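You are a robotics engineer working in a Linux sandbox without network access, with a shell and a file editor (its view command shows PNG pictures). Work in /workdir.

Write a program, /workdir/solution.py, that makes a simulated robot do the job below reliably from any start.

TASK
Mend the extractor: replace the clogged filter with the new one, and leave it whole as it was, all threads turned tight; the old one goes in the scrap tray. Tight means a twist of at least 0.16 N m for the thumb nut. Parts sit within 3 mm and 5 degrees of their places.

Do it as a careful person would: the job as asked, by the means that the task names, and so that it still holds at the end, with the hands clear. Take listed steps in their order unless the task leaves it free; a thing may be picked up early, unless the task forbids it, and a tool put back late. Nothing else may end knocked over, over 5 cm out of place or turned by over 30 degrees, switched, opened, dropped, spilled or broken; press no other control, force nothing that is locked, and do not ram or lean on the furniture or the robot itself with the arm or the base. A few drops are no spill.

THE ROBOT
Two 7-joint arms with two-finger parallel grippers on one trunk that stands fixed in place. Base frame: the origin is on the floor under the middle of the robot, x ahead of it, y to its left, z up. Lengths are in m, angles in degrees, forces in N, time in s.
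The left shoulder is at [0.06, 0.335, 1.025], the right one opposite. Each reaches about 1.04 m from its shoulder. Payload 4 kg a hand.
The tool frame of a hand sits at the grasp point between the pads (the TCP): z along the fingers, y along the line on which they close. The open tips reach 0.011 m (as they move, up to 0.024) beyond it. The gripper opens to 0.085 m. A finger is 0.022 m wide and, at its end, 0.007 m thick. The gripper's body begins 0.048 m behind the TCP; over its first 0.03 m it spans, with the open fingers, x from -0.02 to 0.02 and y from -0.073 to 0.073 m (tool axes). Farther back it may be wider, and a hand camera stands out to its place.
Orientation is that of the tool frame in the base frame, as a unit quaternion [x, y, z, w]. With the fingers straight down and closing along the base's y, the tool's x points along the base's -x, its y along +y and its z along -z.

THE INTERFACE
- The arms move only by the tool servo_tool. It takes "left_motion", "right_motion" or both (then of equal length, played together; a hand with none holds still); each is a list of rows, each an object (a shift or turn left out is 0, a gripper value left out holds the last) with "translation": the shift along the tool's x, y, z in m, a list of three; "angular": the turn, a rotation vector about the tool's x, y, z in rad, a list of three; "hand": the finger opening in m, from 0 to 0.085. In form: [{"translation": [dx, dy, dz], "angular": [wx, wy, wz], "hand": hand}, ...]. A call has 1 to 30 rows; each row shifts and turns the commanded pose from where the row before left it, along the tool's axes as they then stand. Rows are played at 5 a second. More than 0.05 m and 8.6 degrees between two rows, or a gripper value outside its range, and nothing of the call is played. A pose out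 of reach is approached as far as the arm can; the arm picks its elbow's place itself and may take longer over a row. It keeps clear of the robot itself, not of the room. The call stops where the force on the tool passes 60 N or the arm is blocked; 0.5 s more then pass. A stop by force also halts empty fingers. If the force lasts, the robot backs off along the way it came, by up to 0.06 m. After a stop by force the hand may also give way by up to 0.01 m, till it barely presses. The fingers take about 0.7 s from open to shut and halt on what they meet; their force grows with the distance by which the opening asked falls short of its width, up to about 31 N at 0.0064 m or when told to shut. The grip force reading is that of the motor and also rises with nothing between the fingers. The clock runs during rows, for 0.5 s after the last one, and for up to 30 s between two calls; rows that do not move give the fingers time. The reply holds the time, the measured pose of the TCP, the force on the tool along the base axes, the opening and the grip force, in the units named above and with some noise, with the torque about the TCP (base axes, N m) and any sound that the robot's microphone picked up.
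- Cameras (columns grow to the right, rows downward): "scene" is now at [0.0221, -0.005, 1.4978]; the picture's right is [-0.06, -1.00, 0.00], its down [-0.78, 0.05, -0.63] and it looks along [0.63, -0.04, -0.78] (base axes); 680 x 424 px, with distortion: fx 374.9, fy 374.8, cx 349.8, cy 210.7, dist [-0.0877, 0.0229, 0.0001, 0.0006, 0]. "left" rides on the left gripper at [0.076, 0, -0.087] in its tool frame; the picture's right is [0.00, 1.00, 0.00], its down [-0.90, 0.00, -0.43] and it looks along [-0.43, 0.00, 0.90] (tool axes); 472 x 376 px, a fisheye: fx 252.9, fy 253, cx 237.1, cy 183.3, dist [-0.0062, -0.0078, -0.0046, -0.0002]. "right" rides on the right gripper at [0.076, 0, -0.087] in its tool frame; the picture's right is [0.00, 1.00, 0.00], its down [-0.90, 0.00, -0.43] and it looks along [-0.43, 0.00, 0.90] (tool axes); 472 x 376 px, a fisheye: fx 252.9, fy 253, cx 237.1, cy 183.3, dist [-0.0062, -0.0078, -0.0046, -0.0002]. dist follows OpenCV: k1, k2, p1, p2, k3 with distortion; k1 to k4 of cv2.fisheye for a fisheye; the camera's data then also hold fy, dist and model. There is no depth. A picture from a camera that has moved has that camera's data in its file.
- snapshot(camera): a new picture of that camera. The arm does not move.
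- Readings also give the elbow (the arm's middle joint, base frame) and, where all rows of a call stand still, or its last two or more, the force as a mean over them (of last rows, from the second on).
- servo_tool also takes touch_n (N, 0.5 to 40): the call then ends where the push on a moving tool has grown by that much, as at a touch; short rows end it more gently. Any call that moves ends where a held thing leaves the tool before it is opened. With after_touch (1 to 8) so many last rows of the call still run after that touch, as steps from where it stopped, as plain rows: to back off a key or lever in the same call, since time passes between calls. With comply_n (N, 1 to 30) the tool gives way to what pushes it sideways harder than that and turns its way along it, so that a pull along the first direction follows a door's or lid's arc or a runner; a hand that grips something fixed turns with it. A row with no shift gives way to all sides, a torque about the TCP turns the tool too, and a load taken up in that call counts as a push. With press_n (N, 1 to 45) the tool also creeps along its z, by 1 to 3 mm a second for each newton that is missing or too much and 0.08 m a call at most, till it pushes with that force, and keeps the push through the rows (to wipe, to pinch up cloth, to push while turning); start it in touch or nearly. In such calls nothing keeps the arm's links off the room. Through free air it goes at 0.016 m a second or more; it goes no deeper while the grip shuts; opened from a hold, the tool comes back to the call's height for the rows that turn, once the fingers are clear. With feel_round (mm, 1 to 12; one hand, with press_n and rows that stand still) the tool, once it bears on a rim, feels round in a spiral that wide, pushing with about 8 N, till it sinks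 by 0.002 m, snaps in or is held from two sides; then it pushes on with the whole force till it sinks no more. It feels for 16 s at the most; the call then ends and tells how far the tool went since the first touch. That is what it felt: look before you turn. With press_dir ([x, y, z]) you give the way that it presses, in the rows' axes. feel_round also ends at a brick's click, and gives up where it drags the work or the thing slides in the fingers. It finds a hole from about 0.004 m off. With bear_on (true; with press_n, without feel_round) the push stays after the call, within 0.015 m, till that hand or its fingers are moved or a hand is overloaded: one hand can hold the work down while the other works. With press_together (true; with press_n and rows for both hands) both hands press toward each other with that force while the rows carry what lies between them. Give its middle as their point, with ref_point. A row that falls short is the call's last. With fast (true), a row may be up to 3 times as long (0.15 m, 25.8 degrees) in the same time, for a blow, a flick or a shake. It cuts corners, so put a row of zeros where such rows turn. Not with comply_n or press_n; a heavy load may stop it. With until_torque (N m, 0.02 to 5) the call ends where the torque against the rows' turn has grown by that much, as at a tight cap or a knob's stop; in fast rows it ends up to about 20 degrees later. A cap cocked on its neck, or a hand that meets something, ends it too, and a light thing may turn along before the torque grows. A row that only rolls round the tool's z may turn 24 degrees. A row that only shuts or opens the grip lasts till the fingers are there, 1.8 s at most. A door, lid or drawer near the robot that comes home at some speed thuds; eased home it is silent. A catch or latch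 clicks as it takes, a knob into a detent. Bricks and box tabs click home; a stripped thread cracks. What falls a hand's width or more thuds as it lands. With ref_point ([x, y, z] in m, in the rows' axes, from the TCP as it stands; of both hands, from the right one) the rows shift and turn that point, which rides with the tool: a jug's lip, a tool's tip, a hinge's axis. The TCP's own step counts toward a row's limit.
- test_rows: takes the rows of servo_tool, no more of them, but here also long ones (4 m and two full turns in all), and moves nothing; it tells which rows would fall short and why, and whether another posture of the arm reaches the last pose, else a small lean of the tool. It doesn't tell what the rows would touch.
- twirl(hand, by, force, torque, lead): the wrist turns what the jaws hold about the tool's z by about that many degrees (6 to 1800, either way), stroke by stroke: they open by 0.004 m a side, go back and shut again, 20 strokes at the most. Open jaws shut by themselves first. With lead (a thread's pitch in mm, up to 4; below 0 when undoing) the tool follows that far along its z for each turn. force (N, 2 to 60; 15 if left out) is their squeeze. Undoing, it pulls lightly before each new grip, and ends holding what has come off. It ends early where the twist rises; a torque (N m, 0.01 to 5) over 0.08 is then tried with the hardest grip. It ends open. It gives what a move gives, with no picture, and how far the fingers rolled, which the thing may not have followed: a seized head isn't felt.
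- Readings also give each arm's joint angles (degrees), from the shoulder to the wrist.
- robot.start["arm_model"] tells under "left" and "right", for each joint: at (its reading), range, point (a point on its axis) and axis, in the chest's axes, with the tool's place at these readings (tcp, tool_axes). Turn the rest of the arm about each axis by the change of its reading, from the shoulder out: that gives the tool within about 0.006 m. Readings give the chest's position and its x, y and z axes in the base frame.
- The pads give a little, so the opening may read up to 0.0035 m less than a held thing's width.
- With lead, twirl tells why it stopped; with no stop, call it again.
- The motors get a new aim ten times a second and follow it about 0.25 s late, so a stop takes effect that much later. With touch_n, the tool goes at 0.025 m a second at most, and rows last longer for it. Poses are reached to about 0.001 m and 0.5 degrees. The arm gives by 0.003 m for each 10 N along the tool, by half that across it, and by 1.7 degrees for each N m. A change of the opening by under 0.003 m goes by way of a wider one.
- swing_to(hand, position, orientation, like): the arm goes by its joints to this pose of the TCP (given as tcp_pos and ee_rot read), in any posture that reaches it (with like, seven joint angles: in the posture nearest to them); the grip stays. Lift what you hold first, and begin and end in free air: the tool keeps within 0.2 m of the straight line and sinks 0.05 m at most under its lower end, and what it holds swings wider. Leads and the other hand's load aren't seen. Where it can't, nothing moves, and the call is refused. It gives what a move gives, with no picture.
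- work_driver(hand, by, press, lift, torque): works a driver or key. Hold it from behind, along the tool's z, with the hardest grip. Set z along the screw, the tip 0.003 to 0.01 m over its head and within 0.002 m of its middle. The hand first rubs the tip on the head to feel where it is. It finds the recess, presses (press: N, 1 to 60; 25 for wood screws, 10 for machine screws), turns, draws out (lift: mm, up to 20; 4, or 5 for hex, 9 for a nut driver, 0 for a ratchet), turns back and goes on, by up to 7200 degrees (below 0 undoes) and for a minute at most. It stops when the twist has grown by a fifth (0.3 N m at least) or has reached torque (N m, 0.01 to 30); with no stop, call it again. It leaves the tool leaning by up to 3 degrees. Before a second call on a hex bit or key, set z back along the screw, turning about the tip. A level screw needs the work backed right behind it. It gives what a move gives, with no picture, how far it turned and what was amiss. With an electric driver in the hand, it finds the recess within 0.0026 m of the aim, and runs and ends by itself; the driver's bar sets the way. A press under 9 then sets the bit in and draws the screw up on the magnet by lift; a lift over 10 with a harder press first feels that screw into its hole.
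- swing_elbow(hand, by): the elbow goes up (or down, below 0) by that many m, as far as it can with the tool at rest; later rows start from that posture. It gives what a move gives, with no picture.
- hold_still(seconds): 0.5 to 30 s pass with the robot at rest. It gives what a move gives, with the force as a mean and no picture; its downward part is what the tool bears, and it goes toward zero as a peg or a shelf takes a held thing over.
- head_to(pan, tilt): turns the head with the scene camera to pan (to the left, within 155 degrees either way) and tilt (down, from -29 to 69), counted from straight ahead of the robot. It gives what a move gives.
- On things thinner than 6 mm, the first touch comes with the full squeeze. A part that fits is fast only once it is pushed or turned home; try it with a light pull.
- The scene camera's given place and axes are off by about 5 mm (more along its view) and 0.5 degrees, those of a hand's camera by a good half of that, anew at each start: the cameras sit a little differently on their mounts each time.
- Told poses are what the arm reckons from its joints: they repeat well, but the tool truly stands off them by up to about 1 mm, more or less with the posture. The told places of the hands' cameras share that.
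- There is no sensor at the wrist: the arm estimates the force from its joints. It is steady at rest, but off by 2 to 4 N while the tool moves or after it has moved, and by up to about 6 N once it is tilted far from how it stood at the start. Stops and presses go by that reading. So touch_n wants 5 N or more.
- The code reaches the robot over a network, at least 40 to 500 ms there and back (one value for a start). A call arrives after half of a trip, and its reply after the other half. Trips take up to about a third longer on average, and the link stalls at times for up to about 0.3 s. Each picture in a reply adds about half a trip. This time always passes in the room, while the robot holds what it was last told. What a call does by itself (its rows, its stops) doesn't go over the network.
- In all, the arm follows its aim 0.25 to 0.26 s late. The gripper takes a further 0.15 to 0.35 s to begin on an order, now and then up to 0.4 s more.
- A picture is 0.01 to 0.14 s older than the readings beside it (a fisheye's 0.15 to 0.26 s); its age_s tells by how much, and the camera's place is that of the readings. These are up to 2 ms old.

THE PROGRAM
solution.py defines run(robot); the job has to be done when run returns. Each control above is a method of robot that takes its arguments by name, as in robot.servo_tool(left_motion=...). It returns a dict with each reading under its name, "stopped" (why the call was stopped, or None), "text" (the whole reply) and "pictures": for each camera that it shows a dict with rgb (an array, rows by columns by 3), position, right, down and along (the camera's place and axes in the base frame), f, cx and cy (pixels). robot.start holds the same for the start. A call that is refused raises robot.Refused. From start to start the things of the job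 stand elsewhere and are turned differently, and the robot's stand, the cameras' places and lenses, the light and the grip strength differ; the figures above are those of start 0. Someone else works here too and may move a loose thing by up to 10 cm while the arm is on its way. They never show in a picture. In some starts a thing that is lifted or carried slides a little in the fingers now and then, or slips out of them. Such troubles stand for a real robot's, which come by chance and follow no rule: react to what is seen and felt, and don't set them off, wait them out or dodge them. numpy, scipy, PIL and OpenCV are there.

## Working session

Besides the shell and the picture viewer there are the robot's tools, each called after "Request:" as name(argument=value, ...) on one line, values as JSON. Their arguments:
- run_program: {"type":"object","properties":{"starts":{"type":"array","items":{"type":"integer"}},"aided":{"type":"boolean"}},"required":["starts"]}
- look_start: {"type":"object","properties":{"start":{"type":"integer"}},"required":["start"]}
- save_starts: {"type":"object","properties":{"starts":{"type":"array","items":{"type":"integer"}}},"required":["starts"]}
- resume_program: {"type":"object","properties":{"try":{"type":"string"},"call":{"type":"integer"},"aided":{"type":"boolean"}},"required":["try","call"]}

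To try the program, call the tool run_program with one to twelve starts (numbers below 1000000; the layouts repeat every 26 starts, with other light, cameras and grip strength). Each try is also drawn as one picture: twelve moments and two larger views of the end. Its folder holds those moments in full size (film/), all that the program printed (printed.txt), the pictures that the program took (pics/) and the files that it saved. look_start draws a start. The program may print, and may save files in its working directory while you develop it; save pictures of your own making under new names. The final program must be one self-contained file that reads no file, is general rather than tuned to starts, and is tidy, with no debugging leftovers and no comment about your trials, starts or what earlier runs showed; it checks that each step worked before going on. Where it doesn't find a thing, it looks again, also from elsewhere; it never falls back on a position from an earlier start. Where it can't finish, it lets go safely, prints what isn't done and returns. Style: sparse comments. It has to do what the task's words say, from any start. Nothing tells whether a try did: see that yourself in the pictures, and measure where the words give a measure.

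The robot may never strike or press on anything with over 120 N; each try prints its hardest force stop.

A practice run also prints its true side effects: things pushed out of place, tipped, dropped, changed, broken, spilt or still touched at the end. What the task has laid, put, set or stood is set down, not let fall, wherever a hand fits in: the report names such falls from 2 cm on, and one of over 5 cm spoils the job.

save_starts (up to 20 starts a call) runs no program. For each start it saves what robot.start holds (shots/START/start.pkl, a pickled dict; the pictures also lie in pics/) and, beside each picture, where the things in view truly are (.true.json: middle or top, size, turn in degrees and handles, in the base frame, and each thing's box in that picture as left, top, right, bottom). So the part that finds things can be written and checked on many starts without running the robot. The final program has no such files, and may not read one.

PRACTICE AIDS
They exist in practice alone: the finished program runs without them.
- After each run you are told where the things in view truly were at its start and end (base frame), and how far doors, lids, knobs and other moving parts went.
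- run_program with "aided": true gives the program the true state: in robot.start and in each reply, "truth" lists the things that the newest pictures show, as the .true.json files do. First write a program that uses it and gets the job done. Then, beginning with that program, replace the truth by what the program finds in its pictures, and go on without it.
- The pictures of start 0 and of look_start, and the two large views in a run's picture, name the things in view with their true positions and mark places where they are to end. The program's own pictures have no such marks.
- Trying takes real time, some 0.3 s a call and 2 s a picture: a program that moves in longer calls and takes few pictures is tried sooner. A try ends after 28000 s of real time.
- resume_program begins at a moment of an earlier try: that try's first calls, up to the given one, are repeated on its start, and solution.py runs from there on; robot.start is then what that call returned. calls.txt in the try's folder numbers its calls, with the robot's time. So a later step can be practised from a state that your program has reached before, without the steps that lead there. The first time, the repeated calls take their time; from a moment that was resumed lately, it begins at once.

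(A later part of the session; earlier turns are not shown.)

```bash
cd /workdir; sed -n 420,800p src/c_job.py; cat dev/lg.sh; cat dev/ed.py; cat dev/rp.py; ls runs | tail -40
```

```text
    def placing(self, arm, target, turns, yaw=None):
        """The handiest pose of the hand that puts its load at target, turned by one of turns."""
        poses = [target.turned(turn) @ arm.held.inv() for turn in turns]
        yaw = arm.work_yaw if yaw is None else yaw
        return min(poses, key=lambda pose: self.awkwardness(arm, pose, arm.width + 0.02, arm.load, yaw))

    def turns(self, part):
        return range(0, 360, 15 if part in self.nuts else 180)

    def grasp(self, arm, part, bound_for):
        """The handiest grasp, and its width, among those with which the hand reaches bound_for."""
        options = []
        for turn, width, cost in part.grips:
            for lean in ((0, 12, 24) if part in self.nuts else range(8, 34, 3)):
                inner = Pose((part.depth + 0.011 * np.sin(np.radians(lean))) * UP, down(turn, lean))
                pose = part.pose @ inner
                total = cost + lean / 20 + self.awkwardness(arm, pose, width + 0.02, part, arm.work_yaw)
                if bound_for:
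                    ends = [bound_for.turned(t) @ inner for t in (0, 180)]
                    total += 0.3 * min(self.awkwardness(arm, end, 0.0, part, arm.work_yaw) for end in ends)
                options.append((total, pose, width))
        _, pose, width = min(options, key=lambda option: option[0])
        if arm.overreach(pose) > 0.006:
            raise Setback(f'the {part.name} is out of reach')
        return pose, width

    def pick(self, arm, part, bound_for=None):
        """Take up a part that has just been located."""
        for _ in range(3):
            grasp, width = self.grasp(arm, part, bound_for)
            lift = (part.crown - part.depth + 0.008) * part.pose.R[:, 2]
            before = part.pose.p
            self.travel(arm, grasp.moved(lift), width + 0.022)
            if not self.spot(arm, part):
                raise Setback(f'the {part.name} is no longer there')
            if np.linalg.norm(part.pose.p - before) < 0.005:
                break
        grasp, width = self.grasp(arm, part, bound_for)
        self.travel(arm, grasp.moved(lift))
        arm.settle(grasp.moved(lift))
        if part.pose.tilt > 3:
            arm.go(grasp, step=0.0025, touch_n=7)
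        elif arm.feel_down(grasp.p[2], 7) > 0.004:
            raise Setback(f'the fingers do not get down beside the {part.name}')
        arm.grip(0.0)
        if abs(arm.gap - width) > 0.003:
            arm.grip(width + 0.02)
            raise Setback(f'the fingers did not close on the {part.name}')
        if not self.take_up(arm, part):
            raise Setback(f'the {part.name} is stuck')

    def take_up(self, arm, part):
        """Lift what the fingers have closed on; if it holds fast, leave it."""
        arm.load, arm.width, arm.held = part, arm.gap, arm.tip.inv() @ part.pose
        arm.held.p[1] = 0
        part.fell, start = False, arm.tip
        height, force = (0.012, 7) if part in self.nuts else (0.03, 12)
        if arm.go(start.moved(height * UP), step=0.004, touch_n=force):
            arm.feel_down(start.p[2])
            self.release(arm)
            return False
        if part is not self.new:
            self.rise(arm)
        arm.look()
        self.measure_hold(arm)
        return True

    def release(self, arm):
        part, arm.load = arm.load, None
        part.pose = arm.tip @ arm.held
        arm.grip(arm.width + 0.013)

    def hover(self, arm, target, turns, yaw=None):
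        self.travel(arm, self.placing(arm, target, turns, yaw).moved(0.035 * UP))
        arm.look()
        self.measure_hold(arm)

    def set_down(self, arm, target, turns):
        """Set the load down gently; tells whether it met its support at the right height."""
        part = arm.load
        self.hover(arm, target, turns)
        goal = self.placing(arm, target, turns, arm.yaw)
        arm.go(goal.moved(0.02 * UP), step=0.02)
        if arm.feel_down(goal.p[2] - 0.004) > 0.008:
            return False
        self.release(arm)
        self.update(part, part.pose.level(target.p[2]))
        self.rise(arm)
        return True

    def parking(self, arm, barred=()):
        for spot in self.free_spots(arm, arm.load, barred):
            pose = self.placing(arm, spot, self.turns(arm.load))
            if self.awkwardness(arm, pose, arm.width + 0.02, arm.load, arm.heading(pose.R)) < 1.5:
                return spot
        raise Setback(f'there is no free place for the {arm.load.name}')

    def put_aside(self, arm):
        barred = []
        for _ in range(3):
            barred.append(self.parking(arm, barred))
            if self.set_down(arm, barred[-1], self.turns(arm.load)):
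                return
        raise Setback(f'the {arm.load.name} does not get down onto the bench')

    def fit_onto(self, arm, base, place, drop, yaw=None):
        """Bring the load to its place on base, from drop above it, and let go once it is down."""
        part, misses = arm.load, 0

        def goal():
            target = base.pose.level(base.pose.p[2]) @ Pose(place)
            return self.placing(arm, target, self.turns(part), yaw)

        for _ in range(7):
            self.locate(arm, base)
            if base is self.guard and not self.guard_seated():
                raise Setback('the guard is no longer on the studs')
            if not self.hold_kept(arm):
                continue
            if arm.overreach(goal().moved(drop * UP)) > 0.007:
                raise Setback(f'the {part.name} is held too awkwardly')
            self.travel(arm, goal().moved((drop + 0.003) * UP))
            before, view = goal(), arm.look()
            if not self.hold_kept(arm):
                continue
            if base is self.guard and not (self.spot(arm, base, view) and flat(goal().p - before.p) < 0.003):
                continue
            arm.settle(goal().moved(drop * UP))
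            z = goal().p[2]
            arm.feel_down(z - 0.003)
            for way in ({}, {'feel_round': 3}):
                if z + 0.0025 < arm.tip.p[2] < z + drop - 0.002:
                    arm.play([STILL] * 10, press_n=8, press_dir=(-UP @ arm.tip.R).tolist(), **way)
            if arm.tip.p[2] < z + 0.0025 and (part is not self.new or arm.look() and self.pleats_kept(arm)):
                self.release(arm)
                return
            misses += 1
            if misses == 3:
                break
        raise Setback(f'the {part.name} does not go into its place')

    # -------- the nuts

    def stud(self, nut):
        return self.housing.pose @ (nut.seat + GUARD_THICKNESS * UP)

    def nut_arm(self, nut):
        return min(self.arms, key=lambda arm: flat(self.stud(nut) - arm.shoulder))

    def find_nut(self, arm, nut):
        self.locate(arm, nut)
        if flat(nut.pose.p - self.stud(nut)) < 0.011 and nut.pose.p[2] > self.stud(nut)[2] - 0.003:
            nut.on_stud, nut.fell = True, False

    def spot_on_stud(self, arm, nut):
        if not self.spot(arm, nut) or flat(nut.pose.p - self.stud(nut)) > 0.007:
            nut.on_stud, nut.fell = False, True
            raise Setback('the thumb nut is not seen on its stud')

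    def round_nut(self, arm, nut, yaw, look):
        """Set the open fingers round a nut on its stud, upright and at this yaw."""
        if arm.gap < NUT_OPEN - 0.004:
            arm.grip(NUT_OPEN)
        if abs(arm.yaw - yaw) > 10:
            arm.play(roll(arm.yaw - yaw) + [STILL])
        if look:
            self.spot_on_stud(arm, nut)
        arm.settle(Pose(nut.pose.p + (nut.depth + 0.0015) * UP, down(yaw)), 0.0008)

    def reach_nut(self, arm, nut):
        self.locate(arm, self.guard)
        yaw = arm.work_yaw if nut.pose.p[1] * arm.sign > self.guard.pose.p[1] * arm.sign else 3 * arm.work_yaw
        for _ in range(3):
            before = nut.pose.p
            above = Pose(before + 0.006 * UP, down(yaw))
            if arm.overreach(above) > 0.008:
                raise Setback('the thumb nut is out of reach')
            self.travel(arm, above, NUT_OPEN)
            self.spot_on_stud(arm, nut)
            if flat(nut.pose.p - before) < 0.004:
                break
        arm.settle(Pose(nut.pose.p + 0.004 * UP, down(yaw)), 0.0015)
        if arm.feel_down(nut.pose.p[2] + nut.depth + 0.0015, 7) > 0.004:
            raise Setback('the fingers do not get down beside the thumb nut')

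    def follow_thread(self, nut, degrees):
        low = (self.guard.pose @ nut.seat)[2]
        nut.risen = np.clip(nut.pose.p[2] - low - PITCH * degrees / 360, 0, THREAD)
        nut.pose = Pose([*nut.pose.p[:2], low + nut.risen])

    def unscrew(self, arm, nut):
        self.reach_nut(arm, nut)
        yaw = arm.middle_yaw - STROKE / 2
        for stroke in range(int(np.ceil(360 * THREAD / PITCH / STROKE))):
            self.round_nut(arm, nut, yaw, stroke % 3 == 0)
            arm.play([SHUT] + roll(-STROKE, -PITCH * STROKE / 360) + [{'hand': NUT_OPEN}] + roll(STROKE))
            self.follow_thread(nut, -STROKE)
        for _ in range(4):
            self.round_nut(arm, nut, arm.middle_yaw - 90, True)
            arm.twirl(-720, lead=-1000 * PITCH)
            if abs(arm.gap - 0.0255) < 0.002:
                nut.on_stud = False
                nut.pose = arm.tip @ Pose((nut.depth + 0.0015) * UP, down(0))
                if self.take_up(arm, nut):
                    return
                nut.on_stud = True
            arm.grip(NUT_OPEN)
        raise Setback('the thumb nut does not come off')

    def tighten(self, arm, nut):
        self.reach_nut(arm, nut)
        yaw = arm.middle_yaw + STROKE / 2
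        for stroke in range(13):
            self.round_nut(arm, nut, yaw, stroke % 3 == 0)
            sink = PITCH * STROKE / 360 + 0.001 * (stroke == 0)
            firm = arm.play([SHUT] + roll(STROKE, sink), until_torque=TIGHT)
            self.follow_thread(nut, yaw - arm.yaw)
            if firm or stroke > 7:
                self.round_nut(arm, nut, arm.middle_yaw + 60, True)
                stopped = arm.twirl(360, torque=TIGHT if stroke < 10 else 0.2, lead=1000 * PITCH)
                arm.grip(NUT_OPEN)
                if stopped and 'torque' in stopped:
                    return
                self.follow_thread(nut, 360)
        raise Setback('the thumb nut does not come tight')

    def nut_rise(self, arm, nut):
        """How far a nut stands above its seat, by touch."""
        top = self.guard.pose @ nut.seat
        above = Pose([*nut.pose.p[:2], top[2] + THREAD + 0.006], down(arm.yaw))
        arm.go(above, step=0.01)
        arm.grip(0.0)
        arm.feel_down(top[2] - 0.004, 5)
        rise = arm.tip.p[2] - top[2]
        self.rise(arm)
        return rise

    # -------- the steps; each tells whether its aim is seen to be reached

    def take_nut_off(self, nut):
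        arm = self.nut_arm(nut)
        if self.guard_spot is None:
            self.guard_spot = next(self.free_spots(self.right, self.guard), None)
        if not nut.on_stud:
            self.find_nut(arm, nut)
            if self.on_bench(nut, 0.008):
                return True
        if nut.on_stud:
            self.unscrew(arm, nut)
        else:
            self.pick(arm, nut)
        self.put_aside(arm)
        return False

    def take_guard_off(self):
        arm = self.right
        self.locate(arm, self.guard)
        if self.on_bench(self.guard) and self.guard.pose.tilt < 3:
            self.guard_spot = None
            return True
        self.pick(arm, self.guard)
        self.put_aside(arm)
        return False

    def scrap_old_filter(self):
        arm = self.left
        self.old.pose = self.old.pose or self.filter_seat()
        self.locate(arm, self.old)
        if flat(self.old.pose.p - self.housing.pose.p) > 0.1:
            self.locate(arm, self.tray)
            corners = self.tray.pose.inv() @ self.old.pose @ self.old.outline()
            if (np.abs(corners[:, :2]) < self.tray.half).all() and corners[:, 2].max() < -0.006 and not self.old.fell:
                return True
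        self.pick(arm, self.old)
        self.locate(arm, self.tray)
        floor = self.tray.pose.level(self.table + self.tray.height - TRAY_DEPTH + self.old.height)
        inward = floor.R[:, 0] * np.sign(floor.R[:, 0] @ (arm.shoulder - floor.p))
        if not self.set_down(arm, floor.moved(0.012 * inward), range(0, 360, 90)):
            raise Setback('the clogged filter does not get down into the tray')
        return False

    def fit_new_filter(self):
        arm = self.right
        self.locate(arm, self.new)
        if self.new.is_at(self.filter_seat(), 0.001) and not self.new.fell:
            return True
        from_bench = self.on_bench(self.new)
        self.pick(arm, self.new, self.filter_seat())
        if from_bench:
            self.fit_onto(arm, self.housing, -FILTER_SINK * UP, FILTER_SINK + self.new.height + 0.02)
        else:
            self.put_aside(arm)
        return False

    def fit_guard(self):
        arm = self.right
        self.locate(arm, self.guard)
        if self.guard_seated() and not self.guard.fell:
            return True
        self.pick(arm, self.guard, self.housing.pose.moved(GUARD_THICKNESS * UP))
        self.fit_onto(arm, self.housing, GUARD_THICKNESS * UP, 0.023)
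        return False

    def fit_nut(self, nut):
        arm = self.nut_arm(nut)
        if not self.guard_seated() and not self.fit_guard():
            return False
        if not nut.on_stud:
            self.find_nut(arm, nut)
        if not nut.on_stud:
            self.pick(arm, nut)
            outward = self.stud(nut) - self.housing.pose.p
            yaw = arm.heading(down(np.degrees(np.arctan2(outward[1], outward[0]))))
            self.fit_onto(arm, self.guard, nut.seat + THREAD * UP, 0.011, yaw)
            nut.on_stud, nut.risen = True, THREAD
        self.tighten(arm, nut)
        if self.nut_rise(arm, nut) < 0.002:
            return True
        self.unscrew(arm, nut)
        raise Setback('the thumb nut came tight before it was down')

    # -------- the whole

    def recover(self):
        """Empty the hands without letting anything fall, and lift them."""
        for arm in self.arms:
            for attempt in range(4):
                try:
                    if not arm.load and arm.gap < NUT_OPEN - 0.005:
                        arm.grip(min(arm.gap + 0.014, NUT_OPEN))
                    if arm.cramped:
                        self.rest(arm)
                    if arm.load and attempt < 2:
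                        arm.grip(0.0)
                        self.put_aside(arm)
                    elif arm.load:
                        arm.load.fell = True
                        arm.feel_down(self.table)
                        self.release(arm)
                    self.rise(arm)
                    break
                except (Setback, self.robot.Refused) as trouble:
                    print(f'While clearing the {arm.side} hand: {trouble}')

    def persist(self, aim, step, *arguments):
        for _ in range(8):
            try:
                if step(*arguments):
                    print(f'Done: {aim}.')
                    return True
            except (Setback, self.robot.Refused) as trouble:
                print(f'Trying to {aim}: {trouble}')
                self.recover()
        return False

    def steps(self):
        yield 'find the parts', self.survey
        first = min(self.arms, key=lambda arm: min(flat(nut.pose.p - arm.shoulder) for nut in self.nuts))
        for arm in sorted(self.arms, key=lambda arm: arm is not first):
            yield f'calibrate the {arm.side} camera', self.calibrate, arm
        self.nuts.sort(key=lambda nut: -nut.pose.p[1])
        for side, nut in zip(('left', 'right'), self.nuts):
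            yield f'take off the {side} thumb nut', self.take_nut_off, nut
        yield 'take off the guard', self.take_guard_off
        yield 'put the clogged filter in the scrap tray', self.scrap_old_filter
        yield 'fit the new filter', self.fit_new_filter
        yield 'fit the guard', self.fit_guard
        for side, nut in zip(('right', 'left'), self.nuts[::-1]):
            yield f'fit and tighten the {side} thumb nut', self.fit_nut, nut
        yield 'see that the clogged filter is still in the scrap tray', self.scrap_old_filter


def run(robot):
    job = Job(robot)
    for aim, *step in job.steps():
        if not job.persist(aim, *step):
            print(f'Not done: could not {aim}; the later steps are left undone too.')
            break
    job.recover()
    for arm in job.arms:
        job.persist(f'clear the {arm.side} hand', lambda: job.rest(arm) or True)
#!/bin/bash
# lg.sh run from to [all]
awk -v a=$2 -v b=$3 '{n=substr($2,2)+0} n>=a&&n<=b' runs/$1/log.txt | if [ -n "$4" ]; then grep -v '  hold_'; else grep -v '  servo\|  hold_\| locate \| recover$'; fi | sed 's/^ *[0-9.]* //; s/  */ /g; s/true yaw/ty/; s/clogged filter/old/g; s/thumb nut/nut/g; s/stopped in row/row/; s/(left hand)//; s/(right hand)//' | cut -c1-${W:-150}
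def sub(f,a,b,n=1):
    s=open(f).read(); assert s.count(a)>=1,(f,a); assert n!=1 or s.count(a)==1,(f,a,s.count(a)); open(f,'w').write(s.replace(a,b))
def between(f,a,b,new):
    s=open(f).read(); i=s.index(a); j=s.index(b,i); open(f,'w').write(s[:i]+new+s[j:])
A,B,C,D='src/a_vision.py','src/b_arm.py','src/c_job.py','src/z_debug.py'
import sys,pickle,glob,os; sys.path[:0]=['dev']
import sol
from sol import *
from t1 import draw,mont,fmt
from top import load
def records(run):
    d=glob.glob(f'runs/{run}')[0]
    snaps=[int(l.split()[0]) for l in open(d+'/calls.txt') if l.strip().endswith('snapshot')]
    pics=[f for f in sorted(glob.glob(d+'/pics/*.png')) if not os.path.basename(f).startswith('000')]
    m=dict(zip(snaps,pics)); out=[]
    with open(d+'/views.pkl','rb') as f:
        while True:
            try: r=pickle.load(f)
            except EOFError: break
            r['file']=m[max(k for k in m if k<=r['n'])]; out.append(r)
    return out
def view(r,gap=None):
    v=View(load(r['file'])); v.camera=Pose(r['p'],r['R'])
    if 'open' in r: v.open=np.float32(np.unpackbits(r['open']).reshape(v.open.shape))
    elif gap: v=v.without_fingers(gap)
    return v
def get(run,n,k=0): return [r for r in records(run) if r['n']==n][k]
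def crop(v,model,pose,sc=4,h=45):
    im=draw(v,model,pose,sc); c=(v.project(pose.p)*sc).astype(int); h*=sc
    im=cv2.copyMakeBorder(im,h,h,h,h,0); return im[c[1]:c[1]+2*h,c[0]:c[0]+2*h]
class Fake:
    Refused=RuntimeError
    start=pickle.load(open('shots/0/start.pkl','rb'))
NAMES = {'extractor': 'fume extractor', 'guard': 'filter guard'}
TOP = {'extractor': 0.031, 'guard': -0.008, 'clogged filter': 0.0, 'new filter': 0.0, 'thumb nut': 0.009, 'scrap tray': 0.015}
def true(r,name=None,near=None):
    name=name or r['part']
    T=[t for t in r.get('truth') or [] if t['name']==NAMES.get(name,name)]
    if not T: return None
    t=min(T,key=lambda t:0 if near is None else flat(near-t['centre']))
    return Pose(t['centre']+TOP[name]*UP,rot('z',t['yaw']+90*(name=='scrap tray')))
def job(r):
    j=Job(Fake); j.table=r['table']
    for q,(pose,fell,on) in zip(j.parts,r['parts']):
        q.pose=pose and Pose(*pose); q.fell=fell
        if on is not None: q.on_stud=on
    return j,j.parts[r['index']]
006_start0
007_start0
008_start0
009_start0
010_start1
010_start2
010_start3
010_start4
011_start0
012_start0
012_start16
012_start3
013_start0
013_start16
013_start22
013_start3
014_start0
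014_start1
014_start10
014_start11
014_start2
014_start22
014_start4
014_start5
014_start6
014_start7
014_start8
014_start9
015_start12
015_start13
015_start14
015_start15
015_start17
015_start18
015_start19
015_start20
015_start21
015_start23
015_start24
015_start25
```

```bash
cd /workdir; cat runs/015_start13/printed.txt; W=230 dev/lg.sh 015_start13 95 200 all | grep -v ' sight guard' | head -120
```

```text
Done: find the parts.
Trying to calibrate the right camera: the guard is not where it was
Done: calibrate the right camera.
Done: calibrate the left camera.
Done: take off the left thumb nut.
Trying to take off the right thumb nut: the thumb nut does not come off
Trying to take off the right thumb nut: the thumb nut does not come off
Trying to take off the right thumb nut: the thumb nut does not come off
Done: take off the right thumb nut.
Traceback (most recent call last):
  File "solution.py", line 1435, in run
    try: _run0(_Robot(robot))
         ~~~~~^^^^^^^^^^^^^^^
  File "solution.py", line 1344, in run
    if not job.persist(aim, *step):
           ~~~~~~~~~~~^^^^^^^^^^^^
  File "solution.py", line 1316, in persist
    if step(*arguments):
       ~~~~^^^^^^^^^^^^
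  File "solution.py", line 1230, in take_guard_off
    self.put_aside(arm)
    ~~~~~~~~~~~~~~^^^^^
  File "solution.py", line 1070, in put_aside
    if self.set_down(arm, barred[-1], self.turns(arm.load)):
       ~~~~~~~~~~~~~^^^^^^^^^^^^^^^^^^^^^^^^^^^^^^^^^^^^^^^
  File "solution.py", line 1424, in f
    try: r = f0(s, *a, **k)
             ~~^^^^^^^^^^^^
  File "solution.py", line 1049, in set_down
    self.hover(arm, target, turns)
    ~~~~~~~~~~^^^^^^^^^^^^^^^^^^^^
  File "solution.py", line 1424, in f
    try: r = f0(s, *a, **k)
             ~~^^^^^^^^^^^^
  File "solution.py", line 1043, in hover
    arm.look()
    ~~~~~~~~^^
  File "solution.py", line 547, in look
    self.view = view = View(self.robot.snapshot(camera=self.side)['pictures'][self.side])
                            ~~~~~~~~~~~~~~~~~~~^^^^^^^^^^^^^^^^^^
  File "solution.py", line 1362, in f
    if _S['t'] > 2000: raise SystemError('too long')
                       ^^^^^^^^^^^^^^^^^^^^^^^^^^^^^
SystemError: too long
#95 servo r 26 [650.8, -79.5, 833.1] q3,7 58.4 -108.6 f [-0.6, -1.2, 1.0] tz -0.01 gap 0.0384 0.1 
#97 sight nut [651.4, -80.2, 845.7] y-0.0 t0.0 ['0.85/1.00'] others ['0.47', '0.40'] 18 ERR [1.4, -1.2, 0.7] ty 149.0 tilt 0
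#98 servo r 26 [650.9, -79.4, 834.0] q3,7 58.6 -108.6 f [-0.2, -1.3, 1.0] tz 0.17 gap 0.0384 0.0 
#99 servo r 3 [651.2, -80.3, 833.8] q3,7 58.4 -108.3 f [-0.3, -0.1, 1.2] tz -0.05 gap 0.0384 0.0 
#100 servo r 26 [650.5, -79.9, 834.4] q3,7 58.5 -108.6 f [0.0, -1.0, 0.6] tz -0.12 gap 0.038 0.2 
#101 servo r 4 [650.9, -80.3, 834.5] q3,7 19.6 -74.0 f [0.1, -1.0, -0.6] tz -0.15 gap 0.038 0.0 
#103 sight nut [651.0, -79.7, 846.6] y0.0 t0.0 ['0.85/1.00'] others ['0.38', '0.37'] 9 ERR [1.0, -0.7, 0.6] ty -30.0 tilt 0
#104 servo r 3 [651.4, -79.6, 833.2] q3,7 19.7 -74.0 f [0.1, -0.2, 1.5] tz -0.03 gap 0.038 0.1 
#105 twirl r 0 {'by': -720, 'force': 30, 'lead': -1.0} [651.1, -79.8, 834.7] q3,7 17.2 -76.3 f [-0.2, -1.0, 0.0] tz -0.04 gap 0.0388 0.1 it turns too hard, or the strokes slip, at about 0.53 N m [('fingers rolled', -526.0), ('stro
#106 servo r 1 [651.1, -79.9, 834.7] q3,7 17.2 -76.3 f [-0.3, -0.8, -0.3] tz -0.02 gap 0.0388 0.1 
#108 sight nut [651.5, -80.1, 846.8] y0.0 t0.0 ['0.81/1.00'] others ['0.39', '0.37'] 9 ERR [1.5, -1.1, 0.8] ty -31.0 tilt 0
#109 servo r 3 [652.2, -80.9, 834.2] q3,7 17.0 -75.3 f [-0.9, -0.9, 1.1] tz 0.01 gap 0.0388 0.0 
#110 servo r 3 [650.5, -79.8, 833.9] q3,7 16.8 -74.9 f [0.5, 0.0, 0.8] tz 0.06 gap 0.0388 0.1 
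#111 servo r 3 [652.2, -79.8, 833.8] q3,7 16.9 -74.9 f [0.5, -0.1, 0.3] tz -0.22 gap 0.0388 0.1 
#112 twirl r 0 {'by': -720, 'force': 30, 'lead': -1.0} [650.8, -78.9, 834.8] q3,7 -17.5 67.5 f [0.4, 0.5, -0.6] tz 0.09 gap 0.0395 0.0 [('fingers rolled', -521.0), ('strokes', 6)]
#113 servo r 1 [650.8, -78.9, 834.8] q3,7 -17.5 67.5 f [0.3, 0.5, -0.6] tz 0.11 gap 0.0376 0.0 
#114 servo r 8 [650.6, -79.1, 834.6] q3,7 55.3 -59.1 f [0.3, -1.1, -0.6] tz -0.13 gap 0.0376 0.1 
#116 sight nut [651.7, -80.1, 847.0] y0.0 t0.0 ['0.79/1.00'] others ['0.37', '0.36'] 9 ERR [1.7, -1.1, 1.0] ty -28.0 tilt 0
#117 servo r 3 [651.7, -79.7, 834.0] q3,7 55.2 -59.7 f [0.4, -1.0, 0.5] tz 0.01 gap 0.0376 0.0 
#118 twirl r 0 {'by': -720, 'force': 30, 'lead': -1.0} [651.2, -79.8, 835.7] q3,7 13.6 9.7 f [0.1, -0.3, 0.6] tz -0.03 gap 0.0388 0.1 it turns too hard, or the strokes slip, at about 0.52 N m [('fingers rolled', -483.0), ('strokes
#119 servo r 1 [651.2, -79.8, 835.7] q3,7 13.6 9.7 f [0.0, -0.7, 0.3] tz -0.02 gap 0.0388 0.0 
#120 servo r 5 [651.5, -80.3, 835.8] q3,7 58.0 -59.9 f [-0.4, -1.5, 1.9] tz 0.09 gap 0.0388 0.0 
#122 sight nut [651.7, -79.8, 847.0] y-0.0 t0.0 ['0.81/1.00'] others ['0.39', '0.35'] 9 ERR [1.7, -0.8, 1.0] ty -31.0 tilt 0
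#123 servo r 3 [651.2, -80.1, 834.2] q3,7 57.9 -59.0 f [0.5, -1.4, 0.8] tz -0.01 gap 0.0388 0.1 
#124 twirl r 0 {'by': -720, 'force': 30, 'lead': -1.0} [651.0, -79.9, 835.5] q3,7 7.8 57.3 f [0.2, -0.5, 0.4] tz -0.01 gap 0.0391 0.0 [('fingers rolled', -499.0), ('strokes', 8)]
#125 servo r 1 [651.0, -79.9, 835.5] q3,7 7.8 57.3 f [0.4, -0.3, 0.6] tz -0.03 gap 0.0384 0.0 
#125 !! unscrew Setback('the nut does not come off')
#125 recover
#126 servo r 4 [651.2, -79.5, 876.1] q3,7 7.6 57.0 f [0.2, -1.2, -0.9] tz -0.11 gap 0.0384 0.0 
#126 unscrew right nut
#126 locate right guard
#127 servo r 4 [649.2, -19.7, 876.1] q3,7 -0.2 69.3 f [-0.6, -1.1, -0.7] tz -0.2 gap 0.0847 0.0 
#130 servo r 5 [651.0, -80.0, 851.2] q3,7 3.7 68.7 f [-0.1, -1.7, 0.4] tz -0.05 gap 0.038 0.1 
#132 sight nut [651.0, -79.7, 846.1] y-0.0 t0.0 ['0.91/1.00'] others ['0.59', '0.56'] 18 ERR [1.0, -0.7, 0.1] ty -28.0 tilt 0
#133 servo r 9 {'touch_n': 7} [651.2, -80.1, 832.8] q3,7 3.6 68.7 f [-0.1, -1.9, 0.2] tz 0.0 gap 0.0376 0.0 
#134 servo r 10 [651.1, -80.6, 833.4] q3,7 61.0 -107.7 f [-1.0, -1.7, -0.9] tz -0.09 gap 0.038 0.0 
#136 sight nut [651.5, -80.2, 846.6] y-0.0 t0.0 ['0.81/1.00'] others ['0.47', '0.41'] 18 ERR [1.5, -1.2, 0.6] ty -28.0 tilt 0
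#137 servo r 26 [651.1, -80.0, 834.4] q3,7 56.2 -109.5 f [0.7, -1.1, -0.6] tz 0.09 gap 0.0384 0.1 
#138 servo r 26 [650.6, -79.5, 836.1] q3,7 52.9 -110.7 f [1.6, -0.3, 0.2] tz -0.11 gap 0.0384 0.1 
#139 servo r 3 [652.1, -80.9, 833.1] q3,7 52.5 -110.0 f [0.0, -1.0, 0.7] tz -0.02 gap 0.0384 0.0 
#140 servo r 3 [652.0, -80.5, 833.4] q3,7 52.5 -110.5 f [0.0, -0.4, 0.2] tz -0.06 gap 0.0384 0.0 
#141 servo r 26 [651.1, -80.1, 833.6] q3,7 53.1 -110.5 f [-0.8, -1.4, -1.1] tz 0.0 gap 0.0376 0.1 
#143 sight nut [651.8, -80.4, 846.7] y0.0 t0.0 ['0.83/1.00'] others ['0.63', '0.60'] 27 ERR [1.8, -1.4, 0.7] ty -28.0 tilt 0
#144 servo r 26 [650.9, -79.8, 834.5] q3,7 53.0 -110.7 f [0.4, -0.1, -0.2] tz -0.17 gap 0.0376 0.2 
#145 servo r 3 [652.1, -81.1, 833.4] q3,7 52.8 -110.3 f [0.0, -2.2, 0.1] tz -0.12 gap 0.0376 0.1 
#146 servo r 26 [652.3, -80.4, 835.0] q3,7 52.8 -110.5 f [0.2, -0.8, -0.4] tz 0.09 gap 0.0384 0.0 
#147 servo r 3 [651.4, -80.9, 832.7] q3,7 52.6 -110.2 f [0.2, 0.3, -0.3] tz -0.03 gap 0.0384 0.0 
#148 servo r 26 [651.9, -81.2, 833.4] q3,7 55.0 -109.8 f [-0.2, -0.4, -0.8] tz -0.1 gap 0.0384 0.0 
#150 sight nut [652.1, -80.6, 846.5] y0.0 t0.0 ['0.83/1.00'] others ['0.58', '0.54'] 27 ERR [1.1, -1.6, 0.5] ty -28.0 tilt 0
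#151 servo r 26 [651.2, -80.7, 835.3] q3,7 58.5 -108.6 f [-0.1, -0.1, 0.4] tz -0.1 gap 0.0384 0.1 
#152 servo r 3 [652.9, -80.5, 833.0] q3,7 58.3 -108.6 f [-0.2, -1.1, 0.0] tz -0.06 gap 0.0384 0.0 
#153 servo r 26 [652.4, -80.4, 834.4] q3,7 58.8 -108.6 f [-0.4, -0.1, -1.4] tz 0.02 gap 0.0384 0.0 
#154 servo r 4 [652.5, -80.8, 834.2] q3,7 19.9 -73.8 f [0.1, 0.1, 0.1] tz -0.15 gap 0.0384 0.0 
#156 sight nut [652.4, -80.6, 846.4] y0.0 t0.0 ['0.83/1.00'] others ['0.40', '0.37'] 9 ERR [1.4, -0.6, 0.4] ty -28.0 tilt 0
#157 twirl r 0 {'by': -720, 'force': 30, 'lead': -1.0} [652.2, -80.0, 834.8] q3,7 -7.2 34.4 f [-1.1, -0.3, 0.0] tz 0.06 gap 0.0388 0.0 it turns too hard, or the strokes slip, at about 0.52 N m [('fingers rolled', -273.0), ('stroke
#158 servo r 1 [652.2, -80.0, 834.8] q3,7 -7.2 34.4 f [-0.7, -0.8, 0.1] tz 0.06 gap 0.0388 0.1 
#159 servo r 7 [652.6, -78.4, 835.4] q3,7 47.1 -63.0 f [0.1, -0.9, 0.6] tz -0.24 gap 0.0388 0.0 
#161 sight nut [652.4, -80.3, 846.7] y-0.0 t0.0 ['0.80/1.00'] others ['0.36', '0.33'] 9 ERR [1.4, -0.3, 0.7] ty -31.0 tilt 0
#162 servo r 3 [652.5, -81.0, 833.9] q3,7 47.0 -62.6 f [0.1, -0.3, 0.7] tz -0.12 gap 0.0388 0.0 
#163 twirl r 0 {'by': -720, 'force': 30, 'lead': -1.0} [652.5, -79.9, 835.4] q3,7 1.3 55.2 f [0.3, -0.8, 0.4] tz -0.21 gap 0.0391 0.2 [('fingers rolled', -499.0), ('strokes', 8)]
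#164 servo r 1 [652.5, -79.9, 835.4] q3,7 1.3 55.2 f [0.9, -0.9, 0.6] tz -0.18 gap 0.038 0.0 
#165 servo r 7 [652.7, -80.0, 835.5] q3,7 54.0 -60.0 f [0.3, -1.1, 0.1] tz -0.17 gap 0.038 0.0 
#167 sight nut [652.8, -80.7, 846.9] y0.0 t0.0 ['0.79/1.00'] others ['0.36', '0.35'] 9 ERR [1.8, -0.7, 0.9] ty -28.0 tilt 0
#168 servo r 3 [652.7, -81.2, 834.0] q3,7 53.8 -59.7 f [0.4, -0.8, 0.1] tz -0.13 gap 0.038 0.0 
#169 twirl r 0 {'by': -720, 'force': 30, 'lead': -1.0} [652.5, -80.2, 834.8] q3,7 7.4 38.8 f [0.1, -1.4, 0.6] tz 0.01 gap 0.0388 0.1 it turns too hard, or the strokes slip, at about 0.51 N m [('fingers rolled', -442.0), ('strokes'
#170 servo r 1 [652.4, -80.2, 834.8] q3,7 7.4 38.8 f [-0.1, -2.2, 0.1] tz 0.01 gap 0.0388 0.2 
#171 servo r 7 [652.7, -80.2, 834.8] q3,7 55.8 -59.7 f [-0.2, 0.0, 1.3] tz 0.05 gap 0.0388 0.1 
#173 sight nut [652.7, -81.0, 847.0] y-0.0 t0.0 ['0.86/1.00'] others ['0.39', '0.39'] 9 ERR [1.7, -1.0, 1.0] ty -31.0 tilt 0
#174 servo r 3 [652.4, -81.3, 834.1] q3,7 55.6 -60.2 f [0.7, -0.9, 0.5] tz -0.12 gap 0.0388 0.1 
#175 servo r 3 [652.1, -81.0, 833.5] q3,7 55.5 -59.6 f [-0.5, -0.5, 0.4] tz -0.13 gap 0.0388 0.2 
#176 twirl r 0 {'by': -720, 'force': 30, 'lead': -1.0} [652.2, -81.5, 834.5] q3,7 6.3 57.2 f [0.3, -0.9, 0.4] tz 0.05 gap 0.0391 0.1 [('fingers rolled', -499.0), ('strokes', 8)]
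#177 servo r 1 [652.1, -81.4, 834.5] q3,7 6.3 57.2 f [-0.1, -1.0, 0.5] tz 0.08 gap 0.0384 0.0 
#177 !! unscrew Setback('the nut does not come off')
#177 recover
#178 servo r 4 [652.2, -81.7, 876.3] q3,7 6.1 56.9 f [1.7, -0.2, 0.3] tz -0.24 gap 0.0384 0.1 
#178 unscrew right nut
#178 locate right guard
#179 servo r 4 [649.2, -20.8, 875.3] q3,7 -1.4 69.0 f [1.9, -0.4, -1.5] tz 0.01 gap 0.0851 0.0 
#182 servo r 5 [652.7, -81.5, 851.7] q3,7 2.6 68.3 f [0.2, -0.6, 1.8] tz -0.2 gap 0.0384 0.0 
#184 sight nut [652.0, -80.7, 846.2] y-0.0 t0.0 ['0.91/1.00'] others ['0.58', '0.57'] 18 ERR [1.0, -0.7, 0.2] ty -28.0 tilt 0
#185 servo r 9 {'touch_n': 7} [652.8, -80.9, 832.8] q3,7 2.5 68.2 f [0.5, -0.4, 0.4] tz 0.04 gap 0.0384 0.1 
#186 servo r 10 [652.8, -80.9, 832.3] q3,7 63.9 -106.6 f [0.1, 0.1, -0.1] tz 0.08 gap 0.0384 0.0 
#188 sight nut [652.7, -81.0, 846.7] y-0.0 t0.0 ['0.84/1.00'] others ['0.66', '0.61'] 27 ERR [1.7, -1.0, 0.7] ty -28.0 tilt 0
#189 servo r 26 [653.3, -80.8, 834.5] q3,7 57.9 -109.0 f [-0.6, -1.1, -0.2] tz -0.08 gap 0.0384 0.1 
#190 servo r 26 [653.0, -81.5, 835.1] q3,7 62.9 -107.6 f [0.0, -1.0, 0.0] tz -0.19 gap 0.0376 0.0 
#191 servo r 3 [653.2, -80.4, 832.9] q3,7 62.6 -107.1 f [0.8, -0.3, 0.9] tz 0.01 gap 0.0376 0.0 
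#192 servo r 26 [652.8, -80.6, 834.8] q3,7 62.8 -107.2 f [-0.1, -0.8, 0.2] tz -0.25 gap 0.0384 0.2 
#194 sight nut [653.0, -81.4, 846.7] y0.0 t0.0 ['0.82/1.00'] others ['0.60', '0.58'] 27 ERR [1.0, -1.4, 0.7] ty -27.0 tilt 0
#195 servo r 26 [652.4, -80.0, 835.7] q3,7 62.9 -107.0 f [0.5, -2.2, 0.7] tz 0.05 gap 0.0376 0.0 
#196 servo r 3 [653.0, -81.7, 832.7] q3,7 62.5 -107.4 f [-1.2, -0.5, 1.6] tz -0.1 gap 0.0376 0.0 
#197 servo r 26 [653.4, -82.5, 833.7] q3,7 52.3 -110.4 f [0.3, -0.5, -0.2] tz -0.09 gap 0.0384 0.1 
#198 servo r 3 [653.4, -80.4, 833.9] q3,7 52.1 -110.4 f [0.1, -0.2, 0.6] tz -0.13 gap 0.0384 0.0 
#199 servo r 3 [652.4, -82.3, 832.7] q3,7 52.2 -111.2 f [0.2, -0.7, 1.3] tz -0.17 gap 0.0384 0.2 
#200 servo r 3 [652.7, -81.2, 833.2] q3,7 52.1 -110.8 f [-0.2, -1.3, 0.6] tz -0.06 gap 0.0384 0.1 
```

```bash
cd /workdir; W=260 dev/lg.sh 015_start13 200 300 all | grep  'twirl\|unscrew\|take_up\|sight nut' | cut -c1-260; echo; grep -h "twirl . 0 {'by': -720" runs/014*/log.txt runs/015*/log.txt | sed "s/.*lead': -1.0}//" | cut -c1-220 | awk '{print}' | sed 's/q3,7.* f /f /' | sed 's/it turns too hard, or the strokes slip/HARD/' | head -90
```

```text
#203 sight nut [653.3, -81.5, 846.5] y0.0 t0.0 ['0.86/1.00'] others ['0.63', '0.62'] 36 ERR [1.3, -0.5, 0.5] ty -27.0 tilt 0
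#209 sight nut [653.4, -81.3, 846.3] y0.0 t0.0 ['0.85/1.00'] others ['0.38', '0.37'] 9 ERR [1.4, -0.3, 0.3] ty -27.0 tilt 0
#211 twirl r 0 {'by': -720, 'force': 30, 'lead': -1.0} [653.6, -81.3, 834.4] q3,7 -1.6 5.3 f [0.6, -0.7, 0.4] tz -0.03 gap 0.0388 0.1 it turns too hard, or the strokes slip, at about 0.52 N m [('fingers rolled', -479.0), ('strokes', 9)]
#215 sight nut [653.6, -81.5, 846.5] y0.0 t0.0 ['0.82/1.00'] others ['0.40', '0.38'] 9 ERR [1.6, -0.5, 0.5] ty -31.0 tilt 0
#217 twirl r 0 {'by': -720, 'force': 30, 'lead': -1.0} [653.0, -81.6, 835.7] q3,7 14.2 32.1 f [-0.5, -0.5, 0.6] tz 0.03 gap 0.0391 0.1 it turns too hard, or the strokes slip, at about 0.51 N m [('fingers rolled', -442.0), ('strokes', 10)]
#221 sight nut [653.5, -81.9, 846.7] y-0.0 t0.0 ['0.81/1.00'] others ['0.39', '0.37'] 9 ERR [1.5, -0.9, 0.7] ty -30.0 tilt 0
#223 twirl r 0 {'by': -720, 'force': 30, 'lead': -1.0} [653.1, -82.0, 835.2] q3,7 5.6 57.1 f [0.0, 0.2, -1.2] tz -0.23 gap 0.0391 0.2 [('fingers rolled', -499.0), ('strokes', 8)]
#227 sight nut [653.7, -82.1, 846.9] y-0.0 t0.0 ['0.81/1.00'] others ['0.38', '0.36'] 9 ERR [1.7, -1.1, 0.9] ty -27.0 tilt 0
#228 twirl r 0 {'by': -720, 'force': 30, 'lead': -1.0} [653.2, -81.8, 837.0] q3,7 8.6 40.8 f [0.9, 0.2, 1.0] tz -0.16 gap 0.0388 0.0 it turns too hard, or the strokes slip, at about 0.50 N m [('fingers rolled', -442.0), ('strokes', 10)]
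#229 !! unscrew Setback('the nut does not come off')
#230 unscrew right nut
#236 sight nut [653.1, -82.2, 846.0] y-0.0 t0.0 ['0.88/1.00'] others ['0.62', '0.59'] 18 ERR [1.1, -1.2, -0.0] ty -30.0 tilt 0
#240 sight nut [653.6, -81.8, 846.4] y0.0 t0.0 ['0.81/1.00'] others ['0.72', '0.60'] 27 ERR [1.6, -0.8, 0.4] ty -30.0 tilt 0
#246 sight nut [653.9, -82.3, 846.4] y-0.0 t0.0 ['0.82/1.00'] others ['0.61', '0.57'] 27 ERR [1.9, -1.3, 0.4] ty -27.0 tilt 0
#253 sight nut [653.8, -82.3, 846.5] y0.0 t0.0 ['0.82/1.00'] others ['0.65', '0.61'] 36 ERR [1.8, -1.3, 0.5] ty -27.0 tilt 0
#259 sight nut [653.6, -81.9, 846.2] y0.0 t0.0 ['0.77/1.00'] others ['0.42', '0.38'] 9 ERR [1.6, -0.9, 0.2] ty -27.0 tilt 0
#261 twirl r 0 {'by': -720, 'force': 30, 'lead': -1.0} [653.4, -81.9, 833.6] q3,7 -16.0 60.4 f [-0.6, -0.1, 1.4] tz 0.02 gap 0.0388 0.0 [('fingers rolled', -509.0), ('strokes', 8)]
#265 sight nut [653.9, -82.5, 846.6] y-0.0 t0.0 ['0.83/1.00'] others ['0.39', '0.37'] 9 ERR [1.9, -0.5, 0.6] ty -27.0 tilt 0
#268 twirl r 0 {'by': -720, 'force': 30, 'lead': -1.0} [653.5, -82.7, 835.3] q3,7 4.6 57.0 f [0.1, 0.7, 1.7] tz -0.23 gap 0.0391 0.1 [('fingers rolled', -499.0), ('strokes', 10)]
#272 sight nut [654.0, -82.6, 846.8] y0.0 t0.0 ['0.78/1.00'] others ['0.37', '0.36'] 9 ERR [2.0, -0.6, 0.8] ty -27.0 tilt 0
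#274 twirl r 0 {'by': -720, 'force': 30, 'lead': -1.0} [653.1, -83.0, 835.3] q3,7 17.8 34.5 f [1.7, -0.9, 1.0] tz -0.02 gap 0.0391 0.1 it turns too hard, or the strokes slip, at about 0.50 N m [('fingers rolled', -263.0), ('strokes', 6)]
#278 sight nut [653.9, -82.6, 846.9] y0.0 t0.0 ['0.83/1.00'] others ['0.38', '0.38'] 9 ERR [1.9, -0.6, 0.9] ty -29.0 tilt 0
#279 twirl r 0 {'by': -720, 'force': 30, 'lead': -1.0} [654.4, -82.6, 841.8] q3,7 -11.7 162.0 f [1.2, -0.3, -0.1] tz -0.11 gap 0.0253 31.1 it has come off its thread and is still held [('fingers rolled', -432.0), ('strokes', 6)]
#279 take_up right nut
#294 sight nut [492.9, -165.8, 758.0] y-0.0 t0.0 ['0.91/1.00'] others ['0.49', '0.49'] 18 ERR [0.9, -0.8, -0.0] ty -13.0 tilt 0

 [647.2, 119.5, 839.6] f [0.5, 3.2, -2.2] tz -0.11 gap 0.0252 30.7 it has come off its thread and is still held [('fingers rolled', -280.0), ('strokes', 2)]
 [647.6, -27.9, 838.4] f [0.9, -0.3, -0.4] tz -0.03 gap 0.0252 30.6 it has come off its thread and is still held [('fingers rolled', -260.0), ('strokes', 2)]
 [644.8, 118.5, 837.7] f [-0.1, 0.5, -0.4] tz -0.13 gap 0.0251 43.5 it has come off its thread and is still held [('fingers rolled', -280.0), ('strokes', 2)]
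 [646.9, -28.8, 838.6] f [1.0, -0.7, -1.3] tz -0.18 gap 0.0251 43.7 it has come off its thread and is still held [('fingers rolled', -260.0), ('strokes', 2)]
 [647.0, 18.5, 839.5] f [-0.6, 2.1, -1.5] tz 0.18 gap 0.0253 41.9 it has come off its thread and is still held [('fingers rolled', -260.0), ('strokes', 2)]
 [646.6, -127.2, 838.7] f [0.6, -1.2, -1.7] tz -0.09 gap 0.0253 42.3 it has come off its thread and is still held [('fingers rolled', -260.0), ('strokes', 2)]
 [595.3, 118.2, 839.5] f [-0.2, 0.2, 0.6] tz 0.04 gap 0.0255 30.6 it has come off its thread and is still held [('fingers rolled', -290.0), ('strokes', 2)]
 [597.9, -28.7, 838.9] f [0.8, 0.4, 0.5] tz -0.07 gap 0.0252 30.9 it has come off its thread and is still held [('fingers rolled', -270.0), ('strokes', 2)]
 [699.4, 17.5, 838.7] f [-0.4, 0.5, -1.3] tz -0.07 gap 0.0253 30.0 it has come off its thread and is still held [('fingers rolled', -250.0), ('strokes', 2)]
 [697.3, -127.9, 839.1] f [0.5, 1.4, -1.8] tz -0.11 gap 0.0255 29.8 it has come off its thread and is still held [('fingers rolled', -250.0), ('strokes', 2)]
 [697.3, 117.2, 839.2] f [0.1, -0.6, -0.4] tz -0.09 gap 0.0251 40.6 it has come off its thread and is still held [('fingers rolled', -270.0), ('strokes', 2)]
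 [697.4, -28.1, 839.3] f [0.9, -0.6, -0.1] tz 0.02 gap 0.0251 40.0 it has come off its thread and is still held [('fingers rolled', -250.0), ('strokes', 2)]
 [697.2, 18.0, 838.3] f [0.5, 0.2, -1.3] tz 0.05 gap 0.0252 34.6 it has come off its thread and is still held [('fingers rolled', -250.0), ('strokes', 2)]
 [696.1, -129.0, 840.4] f [0.2, -0.3, -0.3] tz 0.17 gap 0.0257 34.0 it has come off its thread and is still held [('fingers rolled', -250.0), ('strokes', 2)]
 [647.3, 68.4, 840.8] f [-0.1, 0.5, -2.8] tz -0.02 gap 0.0253 37.9 it has come off its thread and is still held [('fingers rolled', -270.0), ('strokes', 2)]
 [647.1, -78.4, 840.6] f [0.6, 0.9, -2.8] tz 0.04 gap 0.0253 37.0 it has come off its thread and is still held [('fingers rolled', -260.0), ('strokes', 2)]
 [697.9, 68.2, 838.9] f [0.9, -1.5, -0.9] tz 0.07 gap 0.0253 32.0 it has come off its thread and is still held [('fingers rolled', -260.0), ('strokes', 2)]
 [695.8, -79.2, 838.7] f [-1.4, -0.8, -2.0] tz 0.08 gap 0.0253 32.7 it has come off its thread and is still held [('fingers rolled', -250.0), ('strokes', 2)]
 [698.3, 17.6, 838.4] f [1.0, -1.7, -3.1] tz -0.09 gap 0.0252 43.9 it has come off its thread and is still held [('fingers rolled', -250.0), ('strokes', 2)]
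 [695.1, -128.8, 840.3] f [-0.2, -0.2, -0.6] tz -0.1 gap 0.0252 43.5 it has come off its thread and is still held [('fingers rolled', -250.0), ('strokes', 2)]
 [698.3, 18.0, 837.7] f [0.2, -1.4, -0.6] tz -0.13 gap 0.0253 28.4 it has come off its thread and is still held [('fingers rolled', -250.0), ('strokes', 2)]
 [697.0, -128.6, 839.9] f [0.3, -0.2, -1.5] tz -0.23 gap 0.0253 28.8 it has come off its thread and is still held [('fingers rolled', -250.0), ('strokes', 2)]
 [647.5, 18.6, 838.3] f [0.8, -1.0, -0.1] tz -0.02 gap 0.0252 30.7 it has come off its thread and is still held [('fingers rolled', -260.0), ('strokes', 2)]
 [648.3, -128.2, 839.4] f [-1.2, 0.1, -1.1] tz -0.15 gap 0.0252 30.5 it has come off its thread and is still held [('fingers rolled', -260.0), ('strokes', 2)]
 [596.7, -32.2, 838.2] f [1.1, -0.1, 1.0] tz -0.04 gap 0.0251 32.5 it has come off its thread and is still held [('fingers rolled', -270.0), ('strokes', 2)]
 [597.1, -179.9, 838.4] f [0.6, 0.7, -1.0] tz 0.03 gap 0.0251 32.8 it has come off its thread and is still held [('fingers rolled', -270.0), ('strokes', 2)]
 [645.7, 68.4, 839.5] f [-0.2, -0.2, -0.5] tz -0.24 gap 0.0256 30.6 it has come off its thread and is still held [('fingers rolled', -270.0), ('strokes', 2)]
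 [651.1, -79.8, 834.7] f [-0.2, -1.0, 0.0] tz -0.04 gap 0.0388 0.1 HARD, at about 0.53 N m [('fingers rolled', -526.0), ('strokes', 10)]
 [650.8, -78.9, 834.8] f [0.4, 0.5, -0.6] tz 0.09 gap 0.0395 0.0  [('fingers rolled', -521.0), ('strokes', 6)]
 [651.2, -79.8, 835.7] f [0.1, -0.3, 0.6] tz -0.03 gap 0.0388 0.1 HARD, at about 0.52 N m [('fingers rolled', -483.0), ('strokes', 10)]
 [651.0, -79.9, 835.5] f [0.2, -0.5, 0.4] tz -0.01 gap 0.0391 0.0  [('fingers rolled', -499.0), ('strokes', 8)]
 [652.2, -80.0, 834.8] f [-1.1, -0.3, 0.0] tz 0.06 gap 0.0388 0.0 HARD, at about 0.52 N m [('fingers rolled', -273.0), ('strokes', 6)]
 [652.5, -79.9, 835.4] f [0.3, -0.8, 0.4] tz -0.21 gap 0.0391 0.2  [('fingers rolled', -499.0), ('strokes', 8)]
 [652.5, -80.2, 834.8] f [0.1, -1.4, 0.6] tz 0.01 gap 0.0388 0.1 HARD, at about 0.51 N m [('fingers rolled', -442.0), ('strokes', 10)]
 [652.2, -81.5, 834.5] f [0.3, -0.9, 0.4] tz 0.05 gap 0.0391 0.1  [('fingers rolled', -499.0), ('strokes', 8)]
 [653.6, -81.3, 834.4] f [0.6, -0.7, 0.4] tz -0.03 gap 0.0388 0.1 HARD, at about 0.52 N m [('fingers rolled', -479.0), ('strokes', 9)]
 [653.0, -81.6, 835.7] f [-0.5, -0.5, 0.6] tz 0.03 gap 0.0391 0.1 HARD, at about 0.51 N m [('fingers rolled', -442.0), ('strokes', 10)]
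 [653.1, -82.0, 835.2] f [0.0, 0.2, -1.2] tz -0.23 gap 0.0391 0.2  [('fingers rolled', -499.0), ('strokes', 8)]
 [653.2, -81.8, 837.0] f [0.9, 0.2, 1.0] tz -0.16 gap 0.0388 0.0 HARD, at about 0.50 N m [('fingers rolled', -442.0), ('strokes', 10)]
 [653.4, -81.9, 833.6] f [-0.6, -0.1, 1.4] tz 0.02 gap 0.0388 0.0  [('fingers rolled', -509.0), ('strokes', 8)]
 [653.5, -82.7, 835.3] f [0.1, 0.7, 1.7] tz -0.23 gap 0.0391 0.1  [('fingers rolled', -499.0), ('strokes', 10)]
 [653.1, -83.0, 835.3] f [1.7, -0.9, 1.0] tz -0.02 gap 0.0391 0.1 HARD, at about 0.50 N m [('fingers rolled', -263.0), ('strokes', 6)]
 [654.4, -82.6, 841.8] f [1.2, -0.3, -0.1] tz -0.11 gap 0.0253 31.1 it has come off its thread and is still held [('fingers rolled', -432.0), ('strokes', 6)]
 [697.4, 18.3, 841.3] f [0.1, -0.2, -0.3] tz -0.14 gap 0.0252 39.4 it has come off its thread and is still held [('fingers rolled', -250.0), ('strokes', 2)]
 [697.0, -128.7, 840.1] f [0.7, 1.0, 1.2] tz 0.05 gap 0.0252 39.6 it has come off its thread and is still held [('fingers rolled', -250.0), ('strokes', 2)]
 [698.3, 19.0, 839.4] f [1.6, -1.5, -0.1] tz -0.02 gap 0.0252 34.9 it has come off its thread and is still held [('fingers rolled', -250.0), ('strokes', 2)]
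 [696.8, -127.9, 840.5] f [-1.4, -0.2, -0.9] tz 0.04 gap 0.0252 34.5 it has come off its thread and is still held [('fingers rolled', -250.0), ('strokes', 2)]
 [697.0, 69.4, 838.6] f [-0.9, 1.0, -1.0] tz -0.11 gap 0.0253 30.0 it has come off its thread and is still held [('fingers rolled', -260.0), ('strokes', 2)]
 [696.7, -77.9, 838.6] f [0.7, -0.1, -0.5] tz -0.01 gap 0.0253 29.7 it has come off its thread and is still held [('fingers rolled', -250.0), ('strokes', 2)]
 [647.8, 17.8, 839.0] f [0.0, -1.2, -0.9] tz -0.07 gap 0.0252 30.7 it has come off its thread and is still held [('fingers rolled', -260.0), ('strokes', 2)]
 [647.0, -128.6, 839.5] f [-0.5, 2.4, -1.0] tz -0.05 gap 0.0252 30.5 it has come off its thread and is still held [('fingers rolled', -260.0), ('strokes', 2)]
 [597.8, 68.0, 838.2] f [0.7, 1.2, -0.1] tz -0.04 gap 0.0252 31.7 it has come off its thread and is still held [('fingers rolled', -280.0), ('strokes', 2)]
 [595.6, -80.2, 838.9] f [1.0, -0.2, -0.8] tz -0.03 gap 0.0252 31.1 it has come off its thread and is still held [('fingers rolled', -270.0), ('strokes', 2)]
 [647.0, 69.1, 840.5] f [-0.9, 1.4, 0.0] tz -0.12 gap 0.0252 32.7 it has come off its thread and is still held [('fingers rolled', -270.0), ('strokes', 2)]
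 [647.0, -78.9, 839.3] f [0.0, 0.7, -1.8] tz -0.28 gap 0.0252 33.6 it has come off its thread and is still held [('fingers rolled', -260.0), ('strokes', 2)]
 [597.6, 17.5, 840.3] f [-0.3, -0.8, -0.4] tz -0.04 gap 0.0256 38.5 it has come off its thread and is still held [('fingers rolled', -270.0), ('strokes', 2)]
 [596.1, -130.2, 840.0] f [0.1, -0.6, -1.3] tz -0.07 gap 0.0256 38.9 it has come off its thread and is still held [('fingers rolled', -270.0), ('strokes', 2)]
 [696.2, 169.2, 839.9] f [2.1, 0.0, 0.8] tz 0.01 gap 0.0256 40.1 it has come off its thread and is still held [('fingers rolled', -280.0), ('strokes', 2)]
 [696.6, 22.3, 840.9] f [1.5, -0.3, 0.0] tz 0.07 gap 0.0256 39.7 it has come off its thread and is still held [('fingers rolled', -250.0), ('strokes', 2)]
 [647.0, 68.2, 838.2] f [-0.1, 0.8, 0.5] tz -0.01 gap 0.0252 33.5 it has come off its thread and is still held [('fingers rolled', -270.0), ('strokes', 2)]
 [646.7, -79.1, 838.7] f [-1.5, -0.8, -1.5] tz -0.07 gap 0.0256 34.1 it has come off its thread and is still held [('fingers rolled', -260.0), ('strokes', 2)]
 [697.7, -32.4, 839.6] f [-1.8, -0.2, -0.5] tz 0.0 gap 0.0252 30.2 it has come off its thread and is still held [('fingers rolled', -250.0), ('strokes', 2)]
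 [697.1, -179.2, 839.4] f [0.3, -0.7, -0.8] tz -0.02 gap 0.0252 30.9 it has come off its thread and is still held [('fingers rolled', -250.0), ('strokes', 2)]
```

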